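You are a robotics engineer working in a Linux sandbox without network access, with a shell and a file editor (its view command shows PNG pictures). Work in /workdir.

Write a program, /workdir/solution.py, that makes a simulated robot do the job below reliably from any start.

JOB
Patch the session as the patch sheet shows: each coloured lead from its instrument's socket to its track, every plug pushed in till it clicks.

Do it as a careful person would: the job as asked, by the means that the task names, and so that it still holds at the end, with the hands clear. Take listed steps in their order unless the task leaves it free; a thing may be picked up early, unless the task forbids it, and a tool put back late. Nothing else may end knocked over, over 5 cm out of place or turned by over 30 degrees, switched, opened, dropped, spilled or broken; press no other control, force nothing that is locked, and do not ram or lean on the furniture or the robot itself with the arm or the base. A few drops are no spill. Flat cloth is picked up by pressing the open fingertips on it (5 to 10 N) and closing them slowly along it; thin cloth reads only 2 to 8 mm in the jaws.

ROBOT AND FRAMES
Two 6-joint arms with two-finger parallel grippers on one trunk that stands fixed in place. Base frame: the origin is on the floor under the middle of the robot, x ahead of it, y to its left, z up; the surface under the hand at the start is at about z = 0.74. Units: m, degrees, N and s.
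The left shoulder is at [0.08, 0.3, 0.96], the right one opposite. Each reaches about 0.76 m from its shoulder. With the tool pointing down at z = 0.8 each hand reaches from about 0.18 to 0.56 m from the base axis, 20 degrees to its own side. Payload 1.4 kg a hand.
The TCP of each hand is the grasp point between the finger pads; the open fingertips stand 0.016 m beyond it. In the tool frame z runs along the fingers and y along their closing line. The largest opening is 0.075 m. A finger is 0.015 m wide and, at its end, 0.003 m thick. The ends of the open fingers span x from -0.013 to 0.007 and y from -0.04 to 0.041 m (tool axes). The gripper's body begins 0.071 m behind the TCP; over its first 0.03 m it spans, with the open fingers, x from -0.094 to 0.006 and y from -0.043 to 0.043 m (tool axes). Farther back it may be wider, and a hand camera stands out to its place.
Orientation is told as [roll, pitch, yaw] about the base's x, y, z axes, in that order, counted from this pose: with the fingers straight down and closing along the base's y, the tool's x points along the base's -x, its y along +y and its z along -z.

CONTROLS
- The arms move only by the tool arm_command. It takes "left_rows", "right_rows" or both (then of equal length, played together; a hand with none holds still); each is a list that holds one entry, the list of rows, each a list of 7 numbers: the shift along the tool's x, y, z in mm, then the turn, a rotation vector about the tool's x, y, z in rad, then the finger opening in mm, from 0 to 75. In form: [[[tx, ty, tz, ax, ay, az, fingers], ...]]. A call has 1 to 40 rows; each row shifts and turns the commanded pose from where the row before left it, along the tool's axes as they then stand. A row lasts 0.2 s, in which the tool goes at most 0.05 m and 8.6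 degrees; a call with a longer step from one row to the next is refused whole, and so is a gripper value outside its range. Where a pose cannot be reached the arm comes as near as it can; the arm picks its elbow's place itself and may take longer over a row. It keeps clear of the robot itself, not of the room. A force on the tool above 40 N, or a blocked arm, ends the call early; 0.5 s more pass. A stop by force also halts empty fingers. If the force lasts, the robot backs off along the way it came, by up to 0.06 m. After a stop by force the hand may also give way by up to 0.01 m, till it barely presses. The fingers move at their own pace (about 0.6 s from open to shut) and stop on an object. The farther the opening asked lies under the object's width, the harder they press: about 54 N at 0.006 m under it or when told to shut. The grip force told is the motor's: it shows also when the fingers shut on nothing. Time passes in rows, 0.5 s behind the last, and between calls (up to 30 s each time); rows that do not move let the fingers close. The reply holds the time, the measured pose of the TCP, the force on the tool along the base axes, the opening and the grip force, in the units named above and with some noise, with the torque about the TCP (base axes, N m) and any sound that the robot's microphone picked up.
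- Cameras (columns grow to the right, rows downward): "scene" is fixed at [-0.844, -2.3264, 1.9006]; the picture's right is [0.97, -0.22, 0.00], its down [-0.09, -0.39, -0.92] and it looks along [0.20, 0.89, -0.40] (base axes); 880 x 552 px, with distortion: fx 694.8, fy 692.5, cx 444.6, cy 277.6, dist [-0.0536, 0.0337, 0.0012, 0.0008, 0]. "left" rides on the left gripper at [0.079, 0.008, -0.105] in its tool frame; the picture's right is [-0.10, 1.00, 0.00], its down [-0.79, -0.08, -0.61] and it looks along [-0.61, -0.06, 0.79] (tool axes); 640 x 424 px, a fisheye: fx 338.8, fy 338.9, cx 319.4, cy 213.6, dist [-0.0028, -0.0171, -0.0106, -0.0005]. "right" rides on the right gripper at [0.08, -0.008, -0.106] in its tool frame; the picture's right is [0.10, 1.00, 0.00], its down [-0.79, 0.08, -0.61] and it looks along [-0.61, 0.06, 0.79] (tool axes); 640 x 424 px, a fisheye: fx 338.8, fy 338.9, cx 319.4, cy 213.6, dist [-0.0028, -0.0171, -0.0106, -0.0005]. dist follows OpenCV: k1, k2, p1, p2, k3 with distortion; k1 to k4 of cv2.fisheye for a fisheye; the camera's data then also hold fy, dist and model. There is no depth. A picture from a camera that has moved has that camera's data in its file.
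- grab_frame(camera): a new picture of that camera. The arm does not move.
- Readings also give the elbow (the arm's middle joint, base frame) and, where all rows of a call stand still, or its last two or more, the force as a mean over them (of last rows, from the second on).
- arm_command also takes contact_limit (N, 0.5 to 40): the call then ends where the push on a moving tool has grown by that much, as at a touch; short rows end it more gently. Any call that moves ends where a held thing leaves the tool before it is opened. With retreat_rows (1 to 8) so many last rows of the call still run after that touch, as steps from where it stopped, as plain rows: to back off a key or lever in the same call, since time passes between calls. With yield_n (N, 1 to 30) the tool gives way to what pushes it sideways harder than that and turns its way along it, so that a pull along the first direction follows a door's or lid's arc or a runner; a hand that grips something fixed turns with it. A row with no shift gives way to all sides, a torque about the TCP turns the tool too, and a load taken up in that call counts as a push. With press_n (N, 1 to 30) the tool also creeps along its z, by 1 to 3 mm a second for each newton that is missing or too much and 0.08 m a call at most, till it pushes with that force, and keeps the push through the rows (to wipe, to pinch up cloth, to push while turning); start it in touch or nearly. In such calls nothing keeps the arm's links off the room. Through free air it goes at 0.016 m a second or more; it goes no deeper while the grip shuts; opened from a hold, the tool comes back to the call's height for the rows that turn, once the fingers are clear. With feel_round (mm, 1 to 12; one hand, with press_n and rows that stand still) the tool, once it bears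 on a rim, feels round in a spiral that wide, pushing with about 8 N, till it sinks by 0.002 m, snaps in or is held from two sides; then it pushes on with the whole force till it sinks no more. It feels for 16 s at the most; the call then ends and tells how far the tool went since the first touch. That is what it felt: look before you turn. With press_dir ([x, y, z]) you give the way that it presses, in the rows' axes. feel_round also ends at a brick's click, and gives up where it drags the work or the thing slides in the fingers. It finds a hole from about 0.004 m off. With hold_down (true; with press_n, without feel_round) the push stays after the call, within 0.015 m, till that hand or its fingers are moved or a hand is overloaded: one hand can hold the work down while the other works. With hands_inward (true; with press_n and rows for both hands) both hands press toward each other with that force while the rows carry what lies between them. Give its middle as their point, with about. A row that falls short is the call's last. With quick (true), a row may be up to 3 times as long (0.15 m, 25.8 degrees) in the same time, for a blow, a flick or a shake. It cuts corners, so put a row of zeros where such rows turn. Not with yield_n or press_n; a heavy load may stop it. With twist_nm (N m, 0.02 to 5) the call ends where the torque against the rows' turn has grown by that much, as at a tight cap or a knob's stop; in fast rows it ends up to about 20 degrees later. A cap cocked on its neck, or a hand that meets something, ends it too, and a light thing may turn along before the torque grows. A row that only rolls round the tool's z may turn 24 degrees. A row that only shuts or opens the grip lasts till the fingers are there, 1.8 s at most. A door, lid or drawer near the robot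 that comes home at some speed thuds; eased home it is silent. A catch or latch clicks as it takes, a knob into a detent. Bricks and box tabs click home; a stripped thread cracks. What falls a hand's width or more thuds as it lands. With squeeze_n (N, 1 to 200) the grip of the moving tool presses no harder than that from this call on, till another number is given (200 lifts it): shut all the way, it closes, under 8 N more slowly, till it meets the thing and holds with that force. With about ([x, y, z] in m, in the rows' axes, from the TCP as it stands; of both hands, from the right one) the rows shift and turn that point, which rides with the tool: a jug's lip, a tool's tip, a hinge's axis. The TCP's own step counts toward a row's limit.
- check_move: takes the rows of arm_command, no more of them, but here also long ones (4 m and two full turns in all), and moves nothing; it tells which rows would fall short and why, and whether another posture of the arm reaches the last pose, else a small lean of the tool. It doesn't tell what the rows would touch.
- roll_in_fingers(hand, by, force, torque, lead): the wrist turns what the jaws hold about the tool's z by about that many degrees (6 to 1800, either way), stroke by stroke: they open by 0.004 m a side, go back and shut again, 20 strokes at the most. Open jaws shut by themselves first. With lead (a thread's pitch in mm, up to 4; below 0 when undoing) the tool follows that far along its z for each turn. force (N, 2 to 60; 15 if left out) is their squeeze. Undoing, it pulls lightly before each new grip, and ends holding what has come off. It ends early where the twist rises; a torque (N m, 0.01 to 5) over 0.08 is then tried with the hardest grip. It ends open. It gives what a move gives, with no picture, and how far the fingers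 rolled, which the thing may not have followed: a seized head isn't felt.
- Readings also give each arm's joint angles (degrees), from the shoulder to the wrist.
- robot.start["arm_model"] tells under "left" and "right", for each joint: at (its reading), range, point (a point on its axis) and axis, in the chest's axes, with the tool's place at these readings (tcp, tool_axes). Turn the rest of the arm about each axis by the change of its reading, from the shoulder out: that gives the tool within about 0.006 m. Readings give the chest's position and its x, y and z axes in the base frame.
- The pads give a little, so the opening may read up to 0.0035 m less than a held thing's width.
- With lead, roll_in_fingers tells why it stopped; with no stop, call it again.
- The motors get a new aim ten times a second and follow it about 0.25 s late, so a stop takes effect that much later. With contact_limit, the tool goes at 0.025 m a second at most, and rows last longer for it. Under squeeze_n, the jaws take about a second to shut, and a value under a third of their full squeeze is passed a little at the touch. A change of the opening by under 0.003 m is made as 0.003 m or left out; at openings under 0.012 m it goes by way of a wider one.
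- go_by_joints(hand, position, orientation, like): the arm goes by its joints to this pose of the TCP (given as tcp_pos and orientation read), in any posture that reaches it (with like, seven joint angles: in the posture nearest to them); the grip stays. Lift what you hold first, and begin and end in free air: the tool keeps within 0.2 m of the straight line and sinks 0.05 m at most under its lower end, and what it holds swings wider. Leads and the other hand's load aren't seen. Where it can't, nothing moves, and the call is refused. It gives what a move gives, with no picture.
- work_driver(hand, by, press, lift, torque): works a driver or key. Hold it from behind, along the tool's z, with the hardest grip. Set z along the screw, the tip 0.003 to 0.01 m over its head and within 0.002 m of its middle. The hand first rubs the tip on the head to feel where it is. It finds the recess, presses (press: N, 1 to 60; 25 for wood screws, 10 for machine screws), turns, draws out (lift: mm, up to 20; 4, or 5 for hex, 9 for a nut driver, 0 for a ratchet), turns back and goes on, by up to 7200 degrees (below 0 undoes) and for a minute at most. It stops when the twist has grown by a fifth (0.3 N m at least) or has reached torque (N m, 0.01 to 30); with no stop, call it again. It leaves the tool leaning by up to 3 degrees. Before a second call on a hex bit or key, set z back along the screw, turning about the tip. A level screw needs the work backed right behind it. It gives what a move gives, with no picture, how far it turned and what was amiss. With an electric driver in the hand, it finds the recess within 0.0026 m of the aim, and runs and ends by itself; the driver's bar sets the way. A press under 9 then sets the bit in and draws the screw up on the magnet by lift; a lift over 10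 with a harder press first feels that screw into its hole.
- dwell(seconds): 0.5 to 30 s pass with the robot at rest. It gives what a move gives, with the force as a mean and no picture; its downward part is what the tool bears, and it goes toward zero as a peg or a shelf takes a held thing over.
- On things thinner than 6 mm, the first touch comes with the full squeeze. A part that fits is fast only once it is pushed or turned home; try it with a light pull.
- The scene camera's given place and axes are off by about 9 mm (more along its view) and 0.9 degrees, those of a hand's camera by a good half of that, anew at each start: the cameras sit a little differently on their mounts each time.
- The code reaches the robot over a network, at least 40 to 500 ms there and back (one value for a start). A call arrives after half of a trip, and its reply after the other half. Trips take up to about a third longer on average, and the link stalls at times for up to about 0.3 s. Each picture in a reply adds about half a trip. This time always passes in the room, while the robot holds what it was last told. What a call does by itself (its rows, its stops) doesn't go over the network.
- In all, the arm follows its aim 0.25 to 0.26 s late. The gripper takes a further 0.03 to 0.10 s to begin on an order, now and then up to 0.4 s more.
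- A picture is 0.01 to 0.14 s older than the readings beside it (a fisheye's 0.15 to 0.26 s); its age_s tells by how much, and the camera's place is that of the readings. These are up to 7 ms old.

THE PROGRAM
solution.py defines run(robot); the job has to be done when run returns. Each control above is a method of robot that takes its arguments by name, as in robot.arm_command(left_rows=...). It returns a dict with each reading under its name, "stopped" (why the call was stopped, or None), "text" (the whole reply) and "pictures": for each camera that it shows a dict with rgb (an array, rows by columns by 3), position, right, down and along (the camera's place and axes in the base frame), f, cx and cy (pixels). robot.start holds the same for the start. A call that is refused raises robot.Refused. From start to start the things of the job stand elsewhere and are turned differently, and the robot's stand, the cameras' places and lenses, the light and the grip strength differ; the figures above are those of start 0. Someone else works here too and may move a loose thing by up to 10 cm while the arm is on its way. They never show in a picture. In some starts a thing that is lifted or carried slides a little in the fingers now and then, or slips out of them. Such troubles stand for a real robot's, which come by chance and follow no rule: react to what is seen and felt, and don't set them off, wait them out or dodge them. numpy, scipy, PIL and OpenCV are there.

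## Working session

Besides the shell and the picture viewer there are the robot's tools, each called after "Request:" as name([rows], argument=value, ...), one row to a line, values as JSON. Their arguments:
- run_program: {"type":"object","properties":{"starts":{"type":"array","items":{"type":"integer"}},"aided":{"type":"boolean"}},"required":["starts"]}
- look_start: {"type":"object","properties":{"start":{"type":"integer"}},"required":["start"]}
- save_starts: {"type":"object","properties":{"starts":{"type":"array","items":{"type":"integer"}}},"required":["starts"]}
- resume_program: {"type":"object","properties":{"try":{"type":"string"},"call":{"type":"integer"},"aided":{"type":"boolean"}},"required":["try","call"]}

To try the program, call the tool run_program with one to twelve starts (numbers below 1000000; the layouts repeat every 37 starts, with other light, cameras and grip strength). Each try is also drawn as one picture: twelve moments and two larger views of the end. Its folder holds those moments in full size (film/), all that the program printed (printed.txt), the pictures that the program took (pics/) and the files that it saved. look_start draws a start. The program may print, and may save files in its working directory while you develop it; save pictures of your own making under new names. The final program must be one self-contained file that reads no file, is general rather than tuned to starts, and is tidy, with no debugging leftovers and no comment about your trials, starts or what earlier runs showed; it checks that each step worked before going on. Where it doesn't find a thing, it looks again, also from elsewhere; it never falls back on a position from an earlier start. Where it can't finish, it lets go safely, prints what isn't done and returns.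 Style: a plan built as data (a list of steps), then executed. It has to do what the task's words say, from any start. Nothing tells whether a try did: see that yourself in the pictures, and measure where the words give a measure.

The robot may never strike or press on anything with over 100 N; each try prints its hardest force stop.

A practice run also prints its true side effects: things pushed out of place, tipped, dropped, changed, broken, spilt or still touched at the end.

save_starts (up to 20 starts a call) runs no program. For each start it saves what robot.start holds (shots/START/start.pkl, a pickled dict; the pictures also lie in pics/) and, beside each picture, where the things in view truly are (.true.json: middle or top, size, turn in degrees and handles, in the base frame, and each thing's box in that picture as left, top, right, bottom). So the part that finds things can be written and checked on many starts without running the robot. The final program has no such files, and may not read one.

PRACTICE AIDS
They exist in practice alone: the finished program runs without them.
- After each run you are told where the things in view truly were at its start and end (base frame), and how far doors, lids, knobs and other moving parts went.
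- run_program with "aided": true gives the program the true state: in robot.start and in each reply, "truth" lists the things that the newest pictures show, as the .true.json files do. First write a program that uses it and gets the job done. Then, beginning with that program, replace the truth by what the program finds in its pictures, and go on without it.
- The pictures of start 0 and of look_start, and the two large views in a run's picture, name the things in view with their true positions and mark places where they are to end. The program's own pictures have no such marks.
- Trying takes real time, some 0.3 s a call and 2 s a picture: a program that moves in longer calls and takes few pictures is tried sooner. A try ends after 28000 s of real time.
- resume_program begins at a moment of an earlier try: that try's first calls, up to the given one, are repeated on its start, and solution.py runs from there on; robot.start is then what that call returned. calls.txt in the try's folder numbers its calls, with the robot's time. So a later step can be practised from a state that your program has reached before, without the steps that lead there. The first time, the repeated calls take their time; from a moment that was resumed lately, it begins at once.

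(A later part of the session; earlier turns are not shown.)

```bash
cd /workdir; wc -l src/*.py; cat build.sh; cat dev.py; grep -n "dbg" src/*.py | wc -l
```

```text
   100 src/00_head.py
    70 src/10_view.py
   147 src/20_panel.py
   160 src/25_plugs.py
    60 src/30_chain.py
    60 src/35_shape.py
   313 src/40_hand.py
   261 src/50_bench.py
   175 src/55_sheet.py
   164 src/60_push.py
   451 src/70_patcher.py
    60 src/80_plan.py
  2021 total
#!/bin/bash
cd /workdir; cat src/*.py $@ > solution.py; python3 -m py_compile solution.py

import pickle, sys
np.set_printoptions(precision=1,suppress=True,linewidth=200)
VIEWS=[]
class Spy:
    def __init__(s,robot): s.r=robot; s.start=robot.start; s.Refused=robot.Refused; s.n=0; s.pics=0; Spy.me=s; s.t=0
    def __getattr__(s,k):
        f=getattr(s.r,k)
        def g(**kw):
            out=f(**kw); s.n+=1; s.t=out.get('time_s',s.t)
            if k=='grab_frame': s.pics+=1
            if k=='check_move': print('    CM',out['text'][:300].replace('\n',' | '))
            if k!='check_move':
                x=[p for l in out['text'].split('\n') if not l.startswith(('left_','right_','chest','time_s','taken','head pan')) and 'joints allow' not in l for p in [l]]
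                x=[l for l in x if not l.startswith(('stops so far','heard: snap'))]
                if x: print('    !!',' | '.join(x)[:260])
            return out
        return g
_look=Hand.look
def look(self):
    v=_look(self); v.n=Spy.me.n; v.side=self.side; v.width=self.width; v.mount=self.mount
    f=sys._getframe(1); names=[]
    while f and len(names)<4: names.append(f.f_code.co_name); f=f.f_back
    v.tag='<'.join(n for n in names if n!='picture')
    v.held=getattr(getattr(Patcher,'me',None),'held',None) if getattr(getattr(Patcher,'me',None),'carrier',None) is self else None
    v.seated=dict(Patcher.me.bench.seated)
    VIEWS.append(v); return v
Hand.look=look
_init=Patcher.__init__
def init(self,bench): _init(self,bench); Patcher.me=self
Patcher.__init__=init
def fmt(p): return (round(p[0,3]*1000),round(p[1,3]*1000),round(heading(p)))
def dump(bench):
    print('END calls',Spy.me.n,'pics',Spy.me.pics,'bay',fmt(bench.bay),'seated',len(bench.seated))
    pickle.dump(dict(views=[{k:x for k,x in v.__dict__.items() if k not in('rgb','grey')} for v in VIEWS],marks=bench.panel.marks),open('out.pkl','wb'))
_out=open('log.txt','w'); _print=print
def print(*a):
    _print('[%d]'%Spy.me.n,*a,file=_out,flush=True)
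_clears=Hand.clears
def clears(self,*a):
    ok=_clears(self,*a)
    if not ok: print('    check_move says no')
    return ok
Hand.clears=clears
STEPS=14
class Enough(BaseException): pass
_do=Patcher.let_go
def let_go(self):
    Spy.troubles=getattr(Spy,'troubles',0)+1
    _do(self)
    if Spy.troubles>MAXT or Spy.me.t>2700: raise Enough()
Patcher.let_go=let_go
MAXT=16
_run=run
_order=order_steps
def order_steps(*a):
    plan=_order(*a); print("plan", [(s.colour, s.socket) for s in plan]); return plan[:STEPS]
def run(robot):
    try: _run(Spy(robot))
    except Enough: print('ENOUGH')
    finally: dump(Patcher.me.bench)
27
```

```bash
cd /workdir; cat src/00_head.py src/10_view.py src/20_panel.py src/25_plugs.py
```

```text
"""Patch the session: plug each coloured lead into the sockets that the patch sheet names."""
import contextlib
import functools
import itertools
import math
from dataclasses import dataclass

import cv2
import numpy as np
from scipy.optimize import least_squares, linear_sum_assignment

inv = np.linalg.inv
norm = np.linalg.norm

# The bay's frame: origin on the mat under the middle of the front panel, x into the bay, z up.
UPPER = np.array([[0, 0.1875 - 0.05 * i, 0.0747] for i in range(8)])
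LOWER = np.array([[0, 0.1625 - 0.05 * i, 0.0330] for i in range(8)])
SOCKETS = np.vstack([UPPER, LOWER])
LABEL_OFFSET = 0.0178
BAY_HALF_WIDTH, BAY_HEIGHT, BAY_DEPTH = 0.218, 0.102, 0.08
MAT_HEIGHT = 0.748


class Trouble(Exception):
    """A step did not work out."""


class Hopeless(Trouble):
    """A step cannot be done as things lie."""


# ---------------------------------------------------------------- geometry

def turn(vector):
    return cv2.Rodrigues(np.asarray(vector, float))[0]


def turn_vector(rotation):
    skew = (rotation - rotation.T)[[2, 0, 1], [1, 2, 0]] / 2
    sine, cosine = norm(skew), (np.trace(rotation) - 1) / 2
    if cosine < -0.99:
        return cv2.Rodrigues(rotation)[0].ravel()
    return skew * (math.atan2(sine, cosine) / sine if sine > 1e-12 else 1.0)


def frame(rotation=None, position=(0, 0, 0)):
    pose = np.eye(4)
    if rotation is not None:
        pose[:3, :3] = rotation
    pose[:3, 3] = position
    return pose


def shift(x=0.0, y=0.0, z=0.0):
    return frame(position=(x, y, z))


def twist(six):
    return frame(turn(six[3:]), six[:3])


def difference(a, b):
    """Shift and turn from pose a to pose b, along the outer axes."""
    return np.r_[b[:3, 3] - a[:3, 3], turn_vector(b[:3, :3] @ a[:3, :3].T)]


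def displaced(pose, six):
    return frame(turn(six[3:]) @ pose[:3, :3], pose[:3, 3] + six[:3])


def apply(pose, points):
    return np.asarray(points, float) @ pose[:3, :3].T + pose[:3, 3]


def euler(roll, pitch, yaw):
    r, p, y = np.radians([roll, pitch, yaw])
    return turn([0, 0, y]) @ turn([0, p, 0]) @ turn([r, 0, 0])


def tool_rotation(lean, yaw=0.0, roll=0.0):
    """Fingers down, leaning forward by lean degrees, rolled about the heading, which is yaw."""
    return euler(roll, 0, yaw) @ euler(0, -lean, 0) @ np.diag([-1.0, 1.0, -1.0])


def heading(pose):
    return math.degrees(math.atan2(pose[1, 0], pose[0, 0]))


def placed(x, y, z=0.0, yaw=0.0, pitch=0.0):
    return frame(euler(0, pitch, yaw), (x, y, z))


def wrapped(degrees):
    return (degrees + 180) % 360 - 180


def nearest_rotation(matrix):
    u, _, v = np.linalg.svd(np.array(matrix, float))
    return u @ v


# ---------------------------------------------------------------- pictures

class View:
    """A fisheye picture with the pose of its camera."""

    def __init__(self, picture):
        self.rgb = np.ascontiguousarray(picture["rgb"], np.uint8)
        self.focal = np.array([picture["f"], picture["fy"]])
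        self.centre = np.array([picture["cx"], picture["cy"]])
        self.dist = np.array(picture["dist"], float)
        axes = nearest_rotation(np.array([picture["right"], picture["down"], picture["along"]]).T)
        self.read = frame(axes, picture["position"])
        self.pose = self.read
        self.grey = cv2.cvtColor(self.rgb, cv2.COLOR_RGB2GRAY).astype(np.float32)
        self.bay, self.sees_bay = None, False

    def stretch(self, angle):
        a, k = angle * angle, self.dist
        return 1 + a * (k[0] + a * (k[1] + a * (k[2] + a * k[3])))

    def pixels(self, local):
        radius = np.hypot(local[..., 0], local[..., 1]) + 1e-12
        angle = np.minimum(np.arctan2(radius, local[..., 2]), 1.45)
        return local[..., :2] * (angle * self.stretch(angle) / radius)[..., None] * self.focal + self.centre

    def project(self, points):
        return self.pixels(apply(inv(self.pose), points))

    def rays(self, pixels):
        """Unit rays in the camera's own axes."""
        flat = (np.asarray(pixels, float) - self.centre) / self.focal
        radius = norm(flat, axis=-1) + 1e-12
        angle = radius
        for _ in range(8):
            angle = radius / self.stretch(angle)
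        return np.concatenate([flat * (np.sin(angle) / radius)[..., None], np.cos(angle)[..., None]], -1)

    def inside(self, pixels, margin=3):
        height, width = self.grey.shape
        return ((pixels[..., 0] > margin) & (pixels[..., 0] < width - 1 - margin)
                & (pixels[..., 1] > margin) & (pixels[..., 1] < height - 1 - margin)
                & (norm((pixels - self.centre) / self.focal, axis=-1) < 1.0))


def sample(image, pixels):
    grid = np.asarray(pixels, np.float32)
    flat = grid if grid.ndim == 3 else grid.reshape(1, -1, 2)
    values = cv2.remap(image, flat[..., 0], flat[..., 1], cv2.INTER_LINEAR, borderMode=cv2.BORDER_REPLICATE)
    return values.reshape(grid.shape[:-1] + image.shape[2:])


def standard(image):
    return (image - image.mean()) / (image.std() + 1e-6)


def peak(score):
    """Height of a score map's maximum and its place (column, row) from the map's middle."""
    _, best, _, (u, v) = cv2.minMaxLoc(score)
    if not (0 < u < score.shape[1] - 1 and 0 < v < score.shape[0] - 1):
        return -1.0, np.zeros(2)
    fine = [0.5 * (a - c) / min(a - 2 * b + c, -1e-9) for a, b, c in (score[v, u - 1:u + 2], score[v - 1:v + 2, u])]
    return best, np.array([u, v]) + fine - (np.array(score.shape[::-1]) - 1) / 2


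def local_maxima(score, floor, size):
    rows, columns = np.nonzero((score >= cv2.dilate(score, np.ones((size, size), np.uint8))) & (score > floor))
    order = np.argsort(-score[rows, columns])
    return rows[order], columns[order]


# ---------------------------------------------------------------- the bay's front panel

def ring_pattern(step, half):
    radius = np.hypot(*np.meshgrid(*[np.arange(-half, half + 1) * step] * 2))
    pattern = np.where(radius < 0.00385, -0.3, np.where(radius < 0.008, 1.0, 0.0)).astype(np.float32)
    return cv2.GaussianBlur(pattern, (0, 0), max(0.0006 / step, 0.7))


class Panel:
    """Finds the bay in a picture by its socket rings and, once learnt, by its lettering."""

    STEP, HALF = 0.0005, 18

    def __init__(self):
        self.marks = [(socket, ring_pattern(self.STEP, self.HALF)) for socket in SOCKETS]

    def patch(self, view, to_camera, middle, wide, high=None):
        """The panel round a place as seen from the front, and whether the place is in the picture."""
        y, z = np.meshgrid(*[-np.arange(-half, half + 1) * self.STEP for half in (wide, high or wide)])
        pixels = view.pixels(apply(to_camera, middle + np.stack([0 * y, y, z], -1)))
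        return sample(view.grey, pixels), view.inside(pixels[high or wide, wide], 8)

    def usual_look(self, views, place, wide, high=None):
        """What most of the surveyed pictures show at a place, or None."""
        cuts = [self.patch(view, inv(view.surveyed), place, wide, high) for view in views]
        cuts = [standard(cut) for cut, seen in cuts if seen]
        usual = np.median(cuts, 0) if len(cuts) >= 3 else None
        alike = [cut for cut in cuts if usual is not None and (cut * usual).mean() > 0.85 * usual.std()]
        return np.mean(alike, 0).astype(np.float32) if len(alike) >= 2 else None

    def learn(self, views):
        """Adds the labels and the numbers as marks, for they stay in sight when the sockets are full."""
        places = [s + (0, side, LABEL_OFFSET) for s in UPPER for side in (-0.011, 0.011)]
        places += [s - (0, 0, LABEL_OFFSET) for s in LOWER] + [LOWER[0] + (0, 0.033, -LABEL_OFFSET)]
        looks = [(place, self.usual_look(views, place, self.HALF)) for place in places]
        self.marks += [(place, look) for place, look in looks if look is not None]

    def matches(self, view, to_camera, reach):
        points, pixels = [], []
        for middle, pattern in self.marks:
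            cut, seen = self.patch(view, to_camera, middle, self.HALF + int(reach / self.STEP))
            if seen:
                best, (u, v) = peak(cv2.matchTemplate(cut, pattern, cv2.TM_CCOEFF_NORMED))
                if best > 0.8:
                    points.append(middle)
                    pixels.append(view.pixels(apply(to_camera, middle - np.array([0, u, v]) * self.STEP)))
        return np.array(points), np.array(pixels)

    @staticmethod
    def solve(view, bay, points, pixels, firmness, blur):
        """The bay's pose that fits the marks; firmness holds it level, as the guess has it."""
        to_camera = inv(view.pose)

        def misfit(six):
            seen = view.pixels(apply(to_camera @ bay @ twist(six), points))
            return np.r_[(seen - pixels).ravel() / blur, six[:3] / 0.05, six[3:] * (firmness, firmness, 10)]

        fit = least_squares(misfit, np.zeros(6), loss="cauchy", x_scale=0.01)
        errors = norm(fit.fun[:-6].reshape(-1, 2), axis=1) * blur
        return bay @ twist(fit.x), errors

    def track(self, view, bay, reach=0.008, firmness=100):
        """The bay's pose near a guess, or None."""
        guess = bay
        for search, blurs in ((reach, (3.0, 0.7)), (0.002, (0.3,))):
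            points, pixels = self.matches(view, inv(view.pose) @ bay, search)
            if len(points) < 5:
                return None
            for blur in blurs:
                bay, errors = self.solve(view, bay if blur < 0.5 else guess, points, pixels, firmness, blur)
        good = points[errors < 0.8]
        lettered = len(self.marks) == len(SOCKETS) or (norm(good[:, None] - SOCKETS, axis=2).min(1) > 0.01).sum() >= 2
        view.marks = len(good)  # dbg
        return bay if len(good) >= 6 and np.ptp(good[:, 1]) > 0.1 and lettered else None

    def regain(self, view, bay):
        """The pose of a bay that has been pushed away from a known one, or None."""
        steps = np.arange(-0.12, 0.121, 0.02)
        guesses = [bay @ placed(x, y, 0, yaw) for x in steps for y in steps for yaw in (0, -9, 9, -18, 18)]
        guesses.sort(key=lambda guess: -len(self.matches(view, inv(view.pose) @ guess, 0.012)[0]))
        options = [found for found in (self.track(view, guess, 0.012) for guess in guesses[:12]) if found is not None]
        return max(options, key=lambda b: len(self.matches(view, inv(view.pose) @ b, 0.002)[0]), default=None)

    def survey(self, view, bay):
        """Gives a view its camera's pose as the bay shows it, and the weights that tell how sure that is."""
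        view.surveyed = inv(bay) @ view.pose
        points, _ = self.matches(view, inv(view.surveyed), 0.002)
        seen = [view.pixels(apply(inv(displaced(view.surveyed, six)), points)).ravel()
                for six in np.vstack([np.zeros(6), np.eye(6) * 1e-5])]
        slopes = (np.array(seen[1:]) - seen[0]) / 1e-5 / 0.2
        doubt = inv(slopes @ slopes.T + np.eye(6)) + np.diag([0.0004] * 3 + [0.002] * 3) ** 2
        view.trust = np.linalg.cholesky(inv(doubt)).T

    def search(self, view):
        """The bay's pose with no guess at it, or None."""
        y, z = np.meshgrid(view.pose[1, 3] + np.arange(0.7, -0.7, -0.001), np.arange(0.95, 0.65, -0.001))
        planes = []
        for distance in view.pose[0, 3] + 0.12 * 1.1 ** np.arange(16):
            pixels = view.project(np.stack([0 * y + distance, y, z], -1))
            score = cv2.matchTemplate(sample(view.grey, pixels), ring_pattern(0.001, 10), cv2.TM_CCOEFF_NORMED)
            score[~view.inside(pixels)[10:-10, 10:-10]] = 0
            rows, columns = (index[:40] for index in local_maxima(score, 0.55, 11))
            at = rows + 10, columns + 10
            planes.append((score[rows, columns][:14].sum(), distance, np.c_[y[at], z[at]], pixels[at]))
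        for _, distance, spots, pixels in sorted(planes, key=lambda plane: -plane[0])[:3]:
            pairs = self.lattice(spots)
            if len(pairs) < 9:
                continue
            sockets, found = np.array(pairs).T
            guess = shift(distance, *(spots[found] - SOCKETS[sockets, 1:]).mean(0))
            for blur in (30.0, 2.0):
                guess, _ = self.solve(view, guess, SOCKETS[sockets], pixels[found], 1, blur)
            options = [self.track(view, guess @ shift(y=0.05 * k), 0.005, 1) for k in (-2, -1, 0, 1, 2)]
            options = [(len(self.matches(view, inv(view.pose) @ b, 0.002)[0]), b) for b in options if b is not None]
            options.sort(key=lambda option: -option[0])
            if options and options[0][0] >= 13 and (len(options) == 1 or options[1][0] < options[0][0]):
                return options[0][1]
        return None

    @staticmethod
    def lattice(spots):
        """The largest set of (socket, spot) pairs that lie as the two rows of sockets do."""
        model, best = SOCKETS[:, 1:], []
        for first in spots[:25]:
            for second in spots:
                along = second - first
                if not (-0.066 < along[0] < -0.036 and abs(along[1]) < 0.012):
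                    continue
                size = norm(along) / 0.05
                axes = np.array([-along, [along[1], -along[0]]]) / 0.05
                for anchor in (1, 3, 5, 9, 11, 13):
                    expected = first + (model - model[anchor]) @ axes
                    for _ in range(3):
                        gaps = norm(expected[:, None] - spots, axis=2)
                        near = np.nonzero(gaps.min(1) < 0.009 * size)[0]
                        if len(near) < 5 or min((near < 8).sum(), (near >= 8).sum()) < 2:
                            break
                        mapping = cv2.findHomography(model[near], spots[gaps.argmin(1)[near]])[0]
                        if mapping is None:
                            break
                        expected = cv2.perspectiveTransform(model[None], mapping)[0]
                    else:
                        if len(near) > len(best):
                            best = list(zip(near, gaps.argmin(1)[near]))
        return best



# ---------------------------------------------------------------- plugs
# A plug's pose has its origin in the middle of the barrel and its x toward the tip.

BARREL_RADIUS, RIM_RADIUS, BARREL_HALF, TIP, TAIL, SHAFT = 0.0067, 0.0071, 0.013, 0.047, 0.023, 0.029
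STIFF_CORD = 0.025
# Against the mat's colour: the lowest and highest hue, and the usual strength.
TINTS = {"red": (-20, 14, 0.9), "orange": (15, 39, 0.7), "yellow": (41, 76, 0.75), "green": (120, 162, 0.63),
         "blue": (205, 241, 0.78), "purple": (242, 280, 0.67), "white": (180, 255, 0.17)}


def ramp(value, low, high):
    return np.clip((value - low) / (high - low), 0, 1)


def tint(rgb, mat):
    """Hue, colour strength and lightness against the mat's colour."""
    red, green, blue = np.moveaxis((rgb + np.float32(8)) / (np.float32(mat) + 8), -1, 0)
    light = (red + green + blue) / 3
    a, b = (2 * red - green - blue) / 2.45, (green - blue) / 1.414
    return np.degrees(np.arctan2(b, a)), np.hypot(a, b) / light, light


def likeness(rgb, mat, colour):
    """How much each pixel has of a lead's colour; about 1 on the lead itself."""
    hue, strength, light = tint(cv2.GaussianBlur(rgb.astype(np.float32), (0, 0), 0.6), mat)
    low, high, usual = TINTS[colour]
    suits = ramp((high - low) / 2 - np.abs(wrapped(hue - (low + high) / 2)), -4, 4)
    if colour == "white":
        around = cv2.medianBlur(np.uint8(np.clip(light * 120, 1, 255)), 91) / np.float32(120)
        suits = suits * ramp(strength, 0.42, 0.3) * ramp(light / around, 0.7, 1.05)
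    return (suits * np.minimum(strength / usual, 1.2) * ramp(light, 0.03, 0.12)).astype(np.float32)


def directions(yaw, pitch):
    return np.stack([np.cos(yaw) * np.cos(pitch), np.sin(yaw) * np.cos(pitch), -np.sin(pitch)], -1)


def outline_score(view, image, places, axes, margin):
    """For each plug (place, axis): colour just inside its outline less colour just outside it."""
    sight = places - view.pose[:3, 3]
    side = np.cross(axes, sight)
    side /= norm(side, axis=1)[:, None]
    over = np.cross(axes, side) * np.where((sight * axes).sum(1) > 0, 1, -1)[:, None]
    sight /= norm(sight, axis=1)[:, None]
    lengthwise = np.cross(sight, side)
    r, h = BARREL_RADIUS, BARREL_HALF
    # Each point: along the axis, sideways, over; then its outward direction: sideways, lengthwise.
    edge = [(t, s * r, 0, s, 0) for t in np.linspace(-h + 0.002, h - 0.002, 6) for s in (1, -1)]
    edge += [(t, s * w, 0, s, 0) for t, w in ((-0.019, 0.0034), (-0.023, 0.0026)) for s in (1, -1)]
    edge += [(h, r * math.sin(a), r * math.cos(a), 0, 1) for a in (-0.8, -0.5, -0.2, 0.2, 0.5, 0.8)]
    edge += [(-h, r * math.sin(a), -r * math.cos(a), 0.5 * a, -0.9) for a in (-1.0, 1.0)]
    edge = np.array(edge)
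    points = places[:, None] + np.einsum("kj,njd->nkd", edge[:, :3], np.stack([axes, side, over], 1))
    outward = np.einsum("kj,njd->nkd", edge[:, 3:], np.stack([side, lengthwise], 1)) * margin
    pixels = view.project(np.concatenate([points - outward, points + outward], 1))
    values = sample(image, pixels) * view.inside(pixels)
    inner, outer = np.split(values, 2, axis=1)
    return (inner - outer).mean(1) * view.inside(pixels).all(1)


def fit_plug(sights, guess, spread):
    """The (x, y, z, yaw, pitch) near a guess whose outline suits the pictures best, and how well."""
    random = np.random.default_rng(0)
    middle, shape = np.array(guess, float), np.diag(spread)
    for margin in (0.002, 0.002, 0.0015, 0.0015, 0.0012, 0.001, 0.001, 0.001, 0.001):
        tries = middle + random.standard_normal((300, 5)) @ shape
        axes = directions(tries[:, 3], tries[:, 4])
        scores = np.mean([outline_score(v, image, tries[:, :3], axes, margin) for v, image in sights], 0)
        drift = (((tries - guess) / np.maximum(spread, 1e-9)) ** 2).sum(1)
        best = np.argsort(0.003 * drift - scores)[:30]
        shape = np.linalg.qr((tries[best] - middle) / math.sqrt(len(best)), mode="r")
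        middle = tries[best].mean(0)
    return middle, scores[best].mean()


def plug_pose(fit):
    return frame(turn([0, 0, fit[3]]) @ turn([0, fit[4], 0]), fit[:3])


def distinct(plugs):
    """The plugs without those that only repeat an earlier one."""
    return [plug for k, plug in enumerate(plugs) if all(norm(plug[:3, 3] - other[:3, 3]) > 0.014 for other in plugs[:k])]


def locate_plug(close, above, plug, margin):
    """A plug's pose from two sights, or None; it is taken to lie on the mat unless that fits worse by the margin."""
    place, yaw = plug[:3, 3], math.radians(heading(plug))
    flat, score = fit_plug([close, above], [*place, yaw, 0], [0.004, 0.004, 0.001, 0.1, 0])
    ray = above[0].pose[:3, 3] - place
    starts = [(-0.008, 0), *itertools.product((0.004, 0.014, 0.026, 0.04, 0.06), (-0.25, 0.25))]
    free, best = max((fit_plug([close, above], [*(place + ray * up / ray[2]), yaw, pitch], [0.005] * 3 + [0.15, 0.2])
                      for up, pitch in starts), key=lambda fit: fit[1])
    print("  examine", round(score, 2), (flat[:3] - place) * 1000, "free", round(best, 2), (free[:3] - place) * 1000, np.degrees(free[3:]))  # dbg
    if max(score, best) < 0.33:
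        return None
    if best > score + margin and (abs(free[4]) > 0.18 or abs(free[2] - place[2]) > 0.0045):
        return plug_pose(free)
    return plug_pose(fit_plug([close], [*flat[:2], place[2], *flat[3:]], [0.003, 0.003, 0, 0.07, 0])[0])


def slide_of(view, plug):
    """How far a held plug has slid, in its own axes, as the rim of its rear end shows; zero if it has not."""
    lab = cv2.cvtColor(cv2.GaussianBlur(view.rgb / np.float32(255), (0, 0), 0.7), cv2.COLOR_RGB2Lab)
    angles, rear = np.radians(np.arange(0, 360, 7.5)), np.array([-BARREL_HALF, 0, 0])
    rim = np.c_[0 * angles, np.cos(angles), np.sin(angles)]
    sight = rear - apply(inv(plug), view.pose[:3, 3])
    ahead, aside, up = (a.reshape(-1, 1) for a in np.meshgrid(*[np.linspace(-most, most, count) for most, count in
                                                                ((0.015, 11), (0.0008, 5), (0.008, 41))]))
    away, across = ahead * sight / sight[0], aside * (0, 1, 0) + up * (0, 0, 1)
    slides = away + across
    inner, outer = (sample(lab, view.project(apply(plug, slides[:, None] + rear + rim * radius)))
                    for radius in (RIM_RADIUS - 0.0004, RIM_RADIUS + 0.0004))
    scores = np.sqrt(norm(inner - outer, axis=2)).mean(1)
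    unmoved = (np.abs(ahead[:, 0]) < 0.007) & (np.abs(up[:, 0]) < 0.001)
    print("  slide", slides[scores.argmax()] * 1000, round(float(scores.max()), 2), round(float(scores[unmoved].max()), 2))  # dbg
    if scores.max() < 1.08 * scores[unmoved].max():
        return np.zeros(3)
    return (0.7 * away + across)[scores > 0.96 * scores.max()].mean(0) * (1, 0, 1)


def tail_raised(slide):
    """From a level plug to one whose rear end lies so far off, on a cord, while its front is on the mat."""
    pitch = math.asin(min(slide[2] / (2 * BARREL_HALF), (slide[2] + 0.0036) / (BARREL_HALF + TIP - 0.002)))
    return shift(*slide) @ shift(-BARREL_HALF) @ frame(turn([0, pitch, 0])) @ shift(BARREL_HALF)


def behind_bay(view, places):
    """Whether the bay hides these places from the camera, or stands on them."""
    eye, ends = apply(inv(view.bay), view.pose[:3, 3]), apply(inv(view.bay), places)
    path = eye + (ends[:, None] - eye) * np.linspace(0, 1, 40)[:, None]
    return ((path[..., 0] > -0.004) & (np.abs(path[..., 1]) < BAY_HALF_WIDTH + 0.003)).any(1)


def lying_plugs(view, image, height=BARREL_RADIUS):
    """The plugs of one colour that lie in a picture, as (score, pose), the likeliest first."""
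    thickness = cv2.distanceTransform(np.uint8(image > 0.5), cv2.DIST_L2, 5)
    rows, columns = local_maxima(cv2.GaussianBlur(thickness, (0, 0), 1.5), 2.0, 9)
    rays = view.rays(np.c_[columns, rows]) @ view.pose[:3, :3].T
    ranges = (height - view.pose[2, 3]) / np.minimum(rays[:, 2], -1e-3)
    radii = thickness[rows, columns] * ranges / view.focal[0]
    places = view.pose[:3, 3] + rays * ranges[:, None]
    places = places[(ranges < 0.45) & (radii > 0.004) & (radii < 0.012) & ~behind_bay(view, places)]
    yaw, slide = (a.ravel() for a in np.meshgrid(np.radians(np.arange(0, 360, 10)), np.linspace(-0.012, 0.012, 7)))
    axes, found = directions(yaw, 0 * yaw), []
    for place in places[:30]:
        tries = place + axes * slide[:, None]
        scores = outline_score(view, image, tries, axes, 0.002)
        for sense in (1, -1):
            best = np.argmax(scores * (sense * np.cos(yaw - yaw[scores.argmax()]) > 0))
            if scores[best] > 0.25:
                fit, score = fit_plug([(view, image)], [*tries[best], yaw[best], 0], [0.003, 0.003, 0, 0.15, 0])
                found.append((score, plug_pose(fit)))
    plugs = []
    for score, pose in sorted(found, key=lambda item: -item[0]):
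        whole = view.inside(view.project(apply(pose, [[0.028, 0, 0], [-0.028, 0, 0]]))).all()
        if score > 0.35 and whole and all(norm(pose[:3, 3] - other[:3, 3]) > 0.012 for _, other in plugs):
            plugs.append((score, pose))
    return plugs
```

```bash
cd /workdir; cat src/30_chain.py src/35_shape.py src/40_hand.py
```

```text
# ---------------------------------------------------------------- the arms

class Chain:
    """An arm's six joints."""

    JOINTS = [0, 1, 3, 4, 5, 6]

    def __init__(self, model, chest):
        self.home = np.radians(np.array(model["at"])[self.JOINTS])
        self.limits = np.radians(np.array(model["range"])[self.JOINTS])
        self.points = np.array(model["point"])[self.JOINTS] + chest
        self.axes = np.array(model["axis"])[self.JOINTS]
        self.axes /= norm(self.axes, axis=1)[:, None]
        self.tool = frame(nearest_rotation(np.array(model["tool_axes"]).T), np.array(model["tcp"]) + chest)

    def unfold(self, joints):
        """The tool's pose, and each joint's axis and place."""
        rotation, position, axes, points = np.eye(3), np.zeros(3), np.empty((6, 3)), np.empty((6, 3))
        for i, change in enumerate(joints - self.home):
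            axes[i], points[i] = rotation @ self.axes[i], rotation @ self.points[i] + position
            rotation = rotation @ turn(self.axes[i] * change)
            position = points[i] - rotation @ self.points[i]
        return frame(rotation, position) @ self.tool, axes, points

    def forward(self, joints):
        return self.unfold(joints)[0]

    def jacobian(self, joints):
        pose, axes, points = self.unfold(joints)
        return pose, np.vstack([np.cross(axes, pose[:3, 3] - points).T, axes.T])

    def guess(self, pose):
        """Joint angles near those for a pose, with the elbow up."""
        x, y, _ = apply(pose, (-0.044, 0, -0.17)) - self.points[0]
        swing = math.atan2(y, x)
        axes = turn([0, 0, -swing]) @ pose[:3, :3]
        lean = math.atan2(axes[0, 2], -axes[2, 2])
        aside, roll = math.asin(np.clip(axes[1, 2], -1, 1)), math.atan2(-axes[1, 0], axes[1, 1])
        senses = np.sign(self.axes[[0, 4, 5], [2, 0, 2]])
        return np.array([senses[0] * swing, 0.2, 1.55, 1.4 - lean, math.pi / 2 + senses[1] * aside, senses[2] * roll])

    def solve(self, pose, joints):
        """Joint angles for a pose, starting from the given ones; None where there are none."""
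        for _ in range(30):
            reached, jacobian = self.jacobian(joints)
            error = difference(reached, pose)
            if np.abs(error).max() < 1e-5:
                return joints
            step = np.linalg.solve(jacobian.T @ jacobian + 1e-5 * np.eye(6), jacobian.T @ error)
            joints = joints + step * min(1.0, 0.5 / np.abs(step).max())
        return None

    def slack(self, joints):
        """Degrees to the nearest joint limit, or to a stretched elbow."""
        if joints is None:
            return -180.0
        low = self.limits[:, 0] + np.radians([0, 0, 20, 0, 0, 0])
        return math.degrees(min((joints - low).min(), (self.limits[:, 1] - joints).min()))



# ---------------------------------------------------------------- room for the hand

# Balls (x, y, z, radius) in the tool's frame that take in the hand, its camera and the wrist.
HAND_BALLS = np.array([(-0.003, 0, 0.005, 0.014), (-0.012, 0, -0.018, 0.024), (-0.024, 0, -0.045, 0.036),
                       *[(x, y, -0.075, 0.03) for x in (-0.015, -0.045, -0.075) for y in (-0.018, 0.018)],
                       (-0.044, 0, -0.12, 0.035), (-0.044, 0, -0.165, 0.035), (-0.10, 0, -0.166, 0.04),
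                       (-0.044, 0, -0.235, 0.045), (0.035, 0, -0.12, 0.02), (0.085, 0, -0.11, 0.02)])
FINGERTIP = np.array([0.003, 0, 0.0145])


@functools.lru_cache(maxsize=None)
def hand_points(opening):
    """Points on the fingers, open by so many millimetres, and on the camera, in the tool's frame."""
    points = list(itertools.product((70, 98), (-22, 22), (-122, -96)))
    for z in range(16, -80, -5):
        front = np.interp(-z, (-16, 36, 45, 52), (-13, -53, -72, -95))
        thickness = np.interp(-z, (-16, 0, 10, 30, 45, 55), (3, 4, 6.5, 13, 20, 24))
        for x in np.linspace(front, 7, int((7 - front) / 5) + 2):
            points += [(x, side * (opening / 2 + out), z) for side in (1, -1) for out in (0, thickness)]
    return np.array(points) / 1000


def gap_to_bay(points, bay):
    half = np.array([BAY_DEPTH / 2, BAY_HALF_WIDTH, BAY_HEIGHT / 2])
    beyond = np.abs(apply(inv(bay), points) - half * (1, 0, 1)) - half
    return norm(np.maximum(beyond, 0), axis=1) + np.minimum(beyond.max(1), 0)


def gap_to_plug(points, plug, cord=0.0):
    """How far points are from a plug and from the first stretch of its cord."""
    x, y, z = apply(inv(plug), points).T
    parts = ((-0.018, 0.018, BARREL_RADIUS), (-TAIL - cord, TIP, 0.0032))
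    return np.min([np.hypot(np.maximum(np.hypot(y, z) - radius, 0), x - np.clip(x, rear, front))
                   for rear, front, radius in parts], 0)


def gap_between(balls, others):
    return (norm(balls[:, None, :3] - others[:, :3], axis=2) - balls[:, 3:] - others[:, 3]).min()


def grip_on(lean, backward=False, roll=0.0, behind=0.0):
    """The pose of a lying plug in the frame of a tool that has it by the barrel, or so far behind, tips on the mat."""
    cosine, sine = math.cos(math.radians(lean)), math.sin(math.radians(lean))
    height = max(0.0132 * cosine + 0.0055 * sine, 0.016 * cosine + 0.002 * sine) - BARREL_RADIUS + 0.00022 * abs(roll)
    tool = frame(tool_rotation(lean, 180 * backward), ((0.003 if backward else -0.009) - behind, 0, height))
    return inv(frame(euler(roll, 0, 0)) @ tool)


def room_at(y, spans):
    """How far a place along the bay is from the nearest of some (low, high) stretches."""
    return min((max(low - y, y - high) for low, high in spans), default=1.0)


def free_lane(y, spans, sides=(1, -1)):
    """The place beside y where a second plug is best laid, or None where there is no room."""
    lanes = [y + side * away for side in sides for away in (0.045, 0.055, 0.065, 0.075)]
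    lanes = [lane for lane in lanes if abs(lane) < 0.23 and room_at(lane, spans) > 0.028]
    return max(lanes, key=lambda lane: min(room_at(lane, spans), 0.045) - 0.3 * abs(lane - y), default=None)


class Hand:
    """An arm with its gripper and camera. Its poses are in the frame that the bay had at first."""

    STIFFNESS = np.array([280.0, 320.0, 300.0, 13.3, 13.0, 13.0])
    FLEX = np.array([0.0007] * 3 + [0.003] * 3)
    FLAW_SIZES = np.r_[0.05, 0.05, 0.003, 0.05, [0.005] * 3, [0.011] * 3, 0.01, 0.01, 0.04, 0.04, 0.08]

    def __init__(self, robot, side):
        self.robot, self.side = robot, side
        self.chain = Chain(robot.start["arm_model"][side], np.array(robot.start["chest position"]))
        self.joints = self.chain.home
        self.take(robot.start)
        self.aim, self.opening, self.resting, self.clicks = self.joints, 75.0, False, 0
        self.stand = np.eye(4)
        self.flaws = np.zeros(15)  # of the stand (4), the camera's mount (6) and the joints' zeros (5)
        self.mounts, self.sightings, self.fingertips = [], [], []
        self.mat = None
        self.note_fingers(View(robot.start["pictures"][side]))

    def take(self, reply):
        self.reply, name = reply, self.side + "_"
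        self.read = frame(euler(*reply[name + "orientation"]) @ np.diag([-1.0, 1.0, -1.0]), reply[name + "tcp_pos"])
        told = np.radians(np.array(reply[name + "joint angles"])[Chain.JOINTS])
        solved = self.chain.solve(self.read, told)
        self.joints = told if solved is None else solved
        self.width = reply[name + "grip_width"]
        self.load = np.r_[reply[name + "wrist_force"], reply[name + "torque"]]

    # What the readings truly mean

    def slip(self, joints, flaws):
        """How far the links lie from where the motors are read."""
        pose, axes, points = self.chain.unfold(joints)
        weight = np.cross(pose[:3, 3] - 0.12 * pose[:3, 2] - points, (0, 0, -1.0))
        return np.r_[0, flaws[10:]] + 0.03 * (weight * axes).sum(1)

    def footing(self, flaws):
        return frame(turn([0, 0, flaws[3]]), flaws[:3]) @ self.stand

    def truly(self, joints, flaws=None):
        flaws = self.flaws if flaws is None else flaws
        return self.footing(flaws) @ self.chain.forward(joints + self.slip(joints, flaws))

    def joints_for(self, pose):
        pose = inv(self.footing(self.flaws)) @ pose
        joints = self.chain.solve(pose, self.chain.guess(pose))
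        return None if joints is None else joints - self.slip(joints, self.flaws)

    def allows(self, joints, spare=4.0):
        """Whether the joints can stand so, with the hand and its camera clear of the robot's own base."""
        if self.chain.slack(joints) < spare:
            return False
        tool = self.chain.forward(joints)
        lens, grip = apply(tool, self.told_mount[:3, 3]), tool[:3, 3]
        least = 0.193 + 0.008 * abs(tool[1, 0]) + 0.0013 * spare
        return lens[2] > 0.92 or abs(lens[1]) > 0.46 or (lens[0] > least and grip[0] > 0.238)

    def reaches(self, pose, spare=4.0):
        return self.allows(self.joints_for(pose), spare)

    def bearing(self, point):
        """The direction from the shoulder to a point, in degrees."""
        x, y, _ = point - apply(self.footing(self.flaws), self.chain.points[0])
        return math.degrees(math.atan2(y, x))

    def balls(self, joints):
        """Balls that take in the hand and the forearm at some joint angles."""
        points = apply(self.footing(self.flaws), self.chain.unfold(joints + self.slip(joints, self.flaws))[2])
        forearm = np.c_[np.linspace(points[2], points[3], 6), np.full(6, 0.04)]
        return np.vstack([np.c_[apply(self.truly(joints), HAND_BALLS[:, :3]), HAND_BALLS[:, 3]], forearm])

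    @property
    def pose(self):
        return self.truly(self.joints)

    @property
    def mount(self):
        return self.told_mount @ twist(self.flaws[4:10])

    def look(self):
        view = View(self.robot.grab_frame(camera=self.side)["pictures"][self.side])
        self.note_fingers(view)
        self.place(view)
        view.side, view.mat = self.side, self.mat
        return view

    def view_joints(self, view):
        joints = self.chain.solve(view.read @ inv(self.told_mount), view.joints)
        return view.joints if joints is None else joints

    def place(self, view):
        view.tool = self.truly(self.view_joints(view))
        view.pose = view.tool @ self.mount

    def note_fingers(self, view):
        """Notes where the camera is told to sit, and where it sees the tips of the open fingers."""
        view.joints = self.joints
        if len(self.mounts) < 9:
            self.mounts.append(inv(self.read) @ view.read)
            mean = np.mean(self.mounts, 0)
            self.told_mount = frame(nearest_rotation(mean[:3, :3]), mean[:3, 3])
        if self.width < 0.05:
            return
        light = np.log(view.rgb.max(2).astype(np.float32) + 20)
        u, v = np.meshgrid(*[np.arange(-14.0, 15.0)] * 2)
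        for side in (1, -1):
            depth = np.minimum(np.minimum(v, 2.3 + 0.28 * v + side * u), 0.8 * (2.3 + 0.76 * v - side * u))
            wedge = cv2.GaussianBlur(np.clip(0.5 - depth, 0, 1).astype(np.float32), (0, 0), 1.0)
            point = np.array([0.0055, side * (self.width / 2 + 0.0015), 0.0132])
            guess = view.pixels(apply(inv(self.told_mount), point))
            cut = cv2.getRectSubPix(light, (121, 121), tuple(map(float, guess)))
            best, offset = peak(cv2.matchTemplate(cut, wedge, cv2.TM_CCOEFF_NORMED))
            if best > 0.92:
                self.fingertips.append((point, guess + offset))

    def calibrate(self):
        """Fits the arm's flaws to the pictures of the bay and the fingertips; gives each picture's misfit."""
        views = self.sightings
        joints = [self.view_joints(view) for view in views]
        points, pixels = (np.array([tip[k] for tip in self.fingertips]) for k in (0, 1))

        def misfit(flaws):
            mount = self.told_mount @ twist(flaws[4:10])
            parts = [v.trust @ difference(v.surveyed, self.truly(q, flaws) @ mount) for v, q in zip(views, joints)]
            if len(points):
                parts.append((views[0].pixels(apply(inv(mount), points)) - pixels).ravel() / 0.8)
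            return np.r_[np.concatenate(parts), flaws / self.FLAW_SIZES]

        fit = least_squares(misfit, self.flaws, x_scale=self.FLAW_SIZES, loss="soft_l1", f_scale=2.0, max_nfev=25)
        self.flaws = fit.x
        return norm(fit.fun[:6 * len(views)].reshape(-1, 6), axis=1)

    # Moving

    def rows(self, path):
        """The argument that takes the arm from its aim through a list of joint angles."""
        poses = [self.chain.forward(joints) for joints in [self.aim, *path]]
        moves = [inv(a) @ b for a, b in zip(poses, poses[1:])]
        rows = [[*map(float, m[:3, 3] * 1000), *map(float, turn_vector(m[:3, :3])), self.opening] for m in moves]
        return {self.side + "_rows": [rows]}

    def clears(self, route, other, other_route):
        """Whether the arm would get along a route, and keep clear of the other arm while that goes along its own."""
        try:
            verdict = self.robot.check_move(**self.rows(route), **other.rows(other_route))["text"]
        except self.robot.Refused:
            return False
        return f"{self.side} hand would fall short" not in verdict and "other arm" not in verdict

    def play(self, route, step=0.035, hold=0, **options):
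        """Leads the joints' aims through a list of angles; tells why the arm stopped, if it did."""
        path, last = [], self.aim
        for joints in route:
            change = difference(self.chain.forward(last), self.chain.forward(joints))
            count = int(max(norm(change[:3]) / step, norm(change[3:]) / 0.11, np.abs(joints - last).max() / 0.11)) + 1
            path += list(np.linspace(last, joints, count + 1)[1:])
            last = joints
        path += [last] * hold
        for first in range(0, len(path), 40):
            try:
                reply = self.robot.arm_command(**self.rows(path[first:first + 40]), **options)
            except self.robot.Refused as refusal:
                return f"refused ({refusal})"
            self.take(reply)
            self.aim, self.resting = path[first:first + 40][-1], False
            self.clicks += any(line.startswith("heard") and "snap" in line for line in reply["text"].splitlines())
            if reply["stopped"] or "out of reach" in reply["text"]:
                self.aim = self.joints
                return reply["stopped"] or "out of reach"
        return None

    def must(self, route, **options):
        stop = self.play(route, **options)
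        if stop:
            raise Trouble(f"the {self.side} arm stopped: {stop}")

    def route(self, poses, step):
        """Joint angles along straight lines from pose to pose; the joints bridge any stretch that is out of reach."""
        if not self.reaches(poses[-1], 1.0):
            raise Trouble(f"the {self.side} arm does not reach that far")
        route, last = [], self.truly(self.aim)
        for pose in poses:
            change = difference(last, pose)
            count = int(max(norm(change[:3]) / step, norm(change[3:]) / 0.1) * 1.05) + 1
            route += [self.joints_for(displaced(last, change * (k + 1) / count)) for k in range(count)]
            last = pose
        return [joints for joints in route if self.allows(joints, 1.0)]

    def go(self, *poses, opening=None, step=0.035, hold=1):
        route = self.route(poses, step)
        if opening is not None:
            self.opening = float(opening)
        self.must(route, step=step, hold=hold)

    def tug(self, poses, retreat):
        """Goes by short stretches, and so many of them back if something holds the hand; tells whether it got there."""
        route = [self.aim] + self.route(poses, 0.013)
        for first in range(1, len(route), 2):
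            self.must(route[first:first + 2], hold=1)
            print("    tug", self.miss()[:3] * 1000, self.load[:3].round())  # dbg
            if self.held_back(0.013):
                self.must(route[first::-1][:2 * retreat], hold=1)
                return False
        return True

    def travel(self, pose, opening=None, height=0.15):
        """Goes to a pose by a way that lies above the bay and the leads; only up there do the fingers move."""
        over = [shift(z=max(height - end[2, 3], 0)) @ end for end in (self.truly(self.aim), pose)]
        if opening not in (None, self.opening) and self.pose[2, 3] < height - 0.02:
            self.withdraw((0, 0, height - self.pose[2, 3]), 0.035)
        self.go(*over, pose, opening=opening)

    def withdraw(self, away, step=0.012):
        """Moves off by a shift, or by as much of it as the arm can."""
        poses = [shift(*share * np.asarray(away)) @ self.truly(self.aim) for share in (1, 0.75, 0.5, 0.25)]
        for pose in [pose for pose in poses if self.reaches(pose, 1.0)][:1]:
            self.go(pose, step=step)

    def rest(self):
        if not self.resting:
            place = (0.30, 0.46 if self.side == "left" else -0.46, 1.02)
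            self.travel(self.footing(self.flaws) @ frame(tool_rotation(20), place))
            self.resting = True
            if norm(self.miss()[:3]) > 0.012:
                print("    resync", self.side, self.miss() * 1000)  # dbg
                self.aim = self.joints

    def fingers(self, opening):
        self.opening = float(opening)
        self.play([], hold=3)

    def shut(self):
        """Closes the fingers slowly, and only then with their whole force."""
        self.opening = 0.0
        for _ in range(4):
            before = self.width
            self.play([], hold=3, squeeze_n=7)
            print("    shut", self.width, self.reply[self.side + "_gripper_force"], self.load[:3].round(), self.reply["time_s"])  # dbg
            if self.width < 0.0145 or self.width > before - 0.001:
                break
        self.play([], hold=3, squeeze_n=200)
        print("    shut", self.width, self.reply[self.side + "_gripper_force"], self.load[:3].round(), self.reply["time_s"])  # dbg

    def miss(self):
        return difference(self.chain.forward(self.aim), self.read)

    def tremble(self, joints, size=1.0, rows=8):
        """Aims that swing about the joint angles less and less, so that friction lets the arm come to them."""
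        swing = np.radians([0.4, 0.4, 0.4, 1.0, 1.0, 1.0]) * size
        middles = np.broadcast_to(joints, (rows + 1, 6))
        aims = [middle + swing * (1 - k / rows) * (-1) ** k for k, middle in enumerate(middles)]
        return [aim if self.allows(aim, 1.0) else middle for aim, middle in zip(aims, middles)]

    def held_back(self, limit):
        """Whether a pull keeps the hand so far from its aim; with no pull, the aim is noted anew."""
        if norm(self.miss()[:3]) > limit:
            self.must(self.tremble(self.aim), step=0.02, hold=2)
            print("    held_back", self.miss()[:3] * 1000, self.load[:3].round())  # dbg
            if norm(self.load[:3]) < 3.2:
                self.aim = self.joints
        return norm(self.miss()[:3]) > limit

    def settle(self, pose):
        """Comes to a pose in free air as exactly as the arm can."""
        joints = self.route([pose], 1.0)[-1]
        for _ in range(3):
            self.must(self.tremble(joints, 1.3), step=0.02, hold=1)
            miss = self.miss()
            print("    settle", self.side, miss[:3] * 1000, np.degrees(miss[3:]), self.load[:3].round())  # dbg
            if norm(miss[:3]) < 0.0022 and norm(miss[3:]) < 0.012:
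                return
            if norm(self.load[:3]) > 12 or self.held_back(0.016):
                raise Trouble(f"something holds the {self.side} hand back")
            self.aim = self.joints

    def lower(self, pose, height):
        """Comes down on a pose bit by bit from some height above it, but only till the hand bears on something."""
        for up in np.linspace(height, 0, int(height / 0.0016) + 2):
            self.creep(shift(z=up) @ pose)
            print("    lower", round(up * 1000, 1), self.miss()[:3] * 1000, self.load[:3].round())  # dbg
            if self.load[2] > 7:
                break
        if self.load[2] > 14:
            self.creep(shift(z=up + 0.0012) @ pose)

    def creep(self, pose):
        joints = self.route([pose], 1.0)[-1]
        self.must(self.tremble([*np.linspace(self.aim, joints, 6), joints, joints], 0.9, 7), hold=1)

    def strained(self):
        """The tool's pose, with the bending of the links under the present load."""
        return self.truly(self.joints + self.FLEX * (self.chain.jacobian(self.joints)[1].T @ self.load))

    def pressing(self, pose, force, point):
        """The joints' aims that hold the tool at a pose while it presses with a force at a point of the tool."""
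        joints = self.joints_for(pose)
        if joints is None:
            raise Trouble(f"the {self.side} arm does not reach that far")
        tool, jacobian = self.chain.jacobian(joints + self.slip(joints, self.flaws))
        force = self.footing(self.flaws)[:3, :3].T @ force
        torques = jacobian.T @ np.r_[force, np.cross(tool[:3, :3] @ point, force)]
        return joints + torques * (1 / self.STIFFNESS + self.FLEX)

    def hardest(self, pose, direction, point):
        """The most force that the tool can press with before the arm would count as blocked."""
        free = self.chain.forward(self.pressing(pose, 0 * direction, point))
        for force in range(28, 0, -1):
            aim = self.pressing(pose, force * direction, point)
            if self.chain.slack(aim) > 3 and norm(difference(free, self.chain.forward(aim))[:3]) < 0.108:
                return force
        return 0
```

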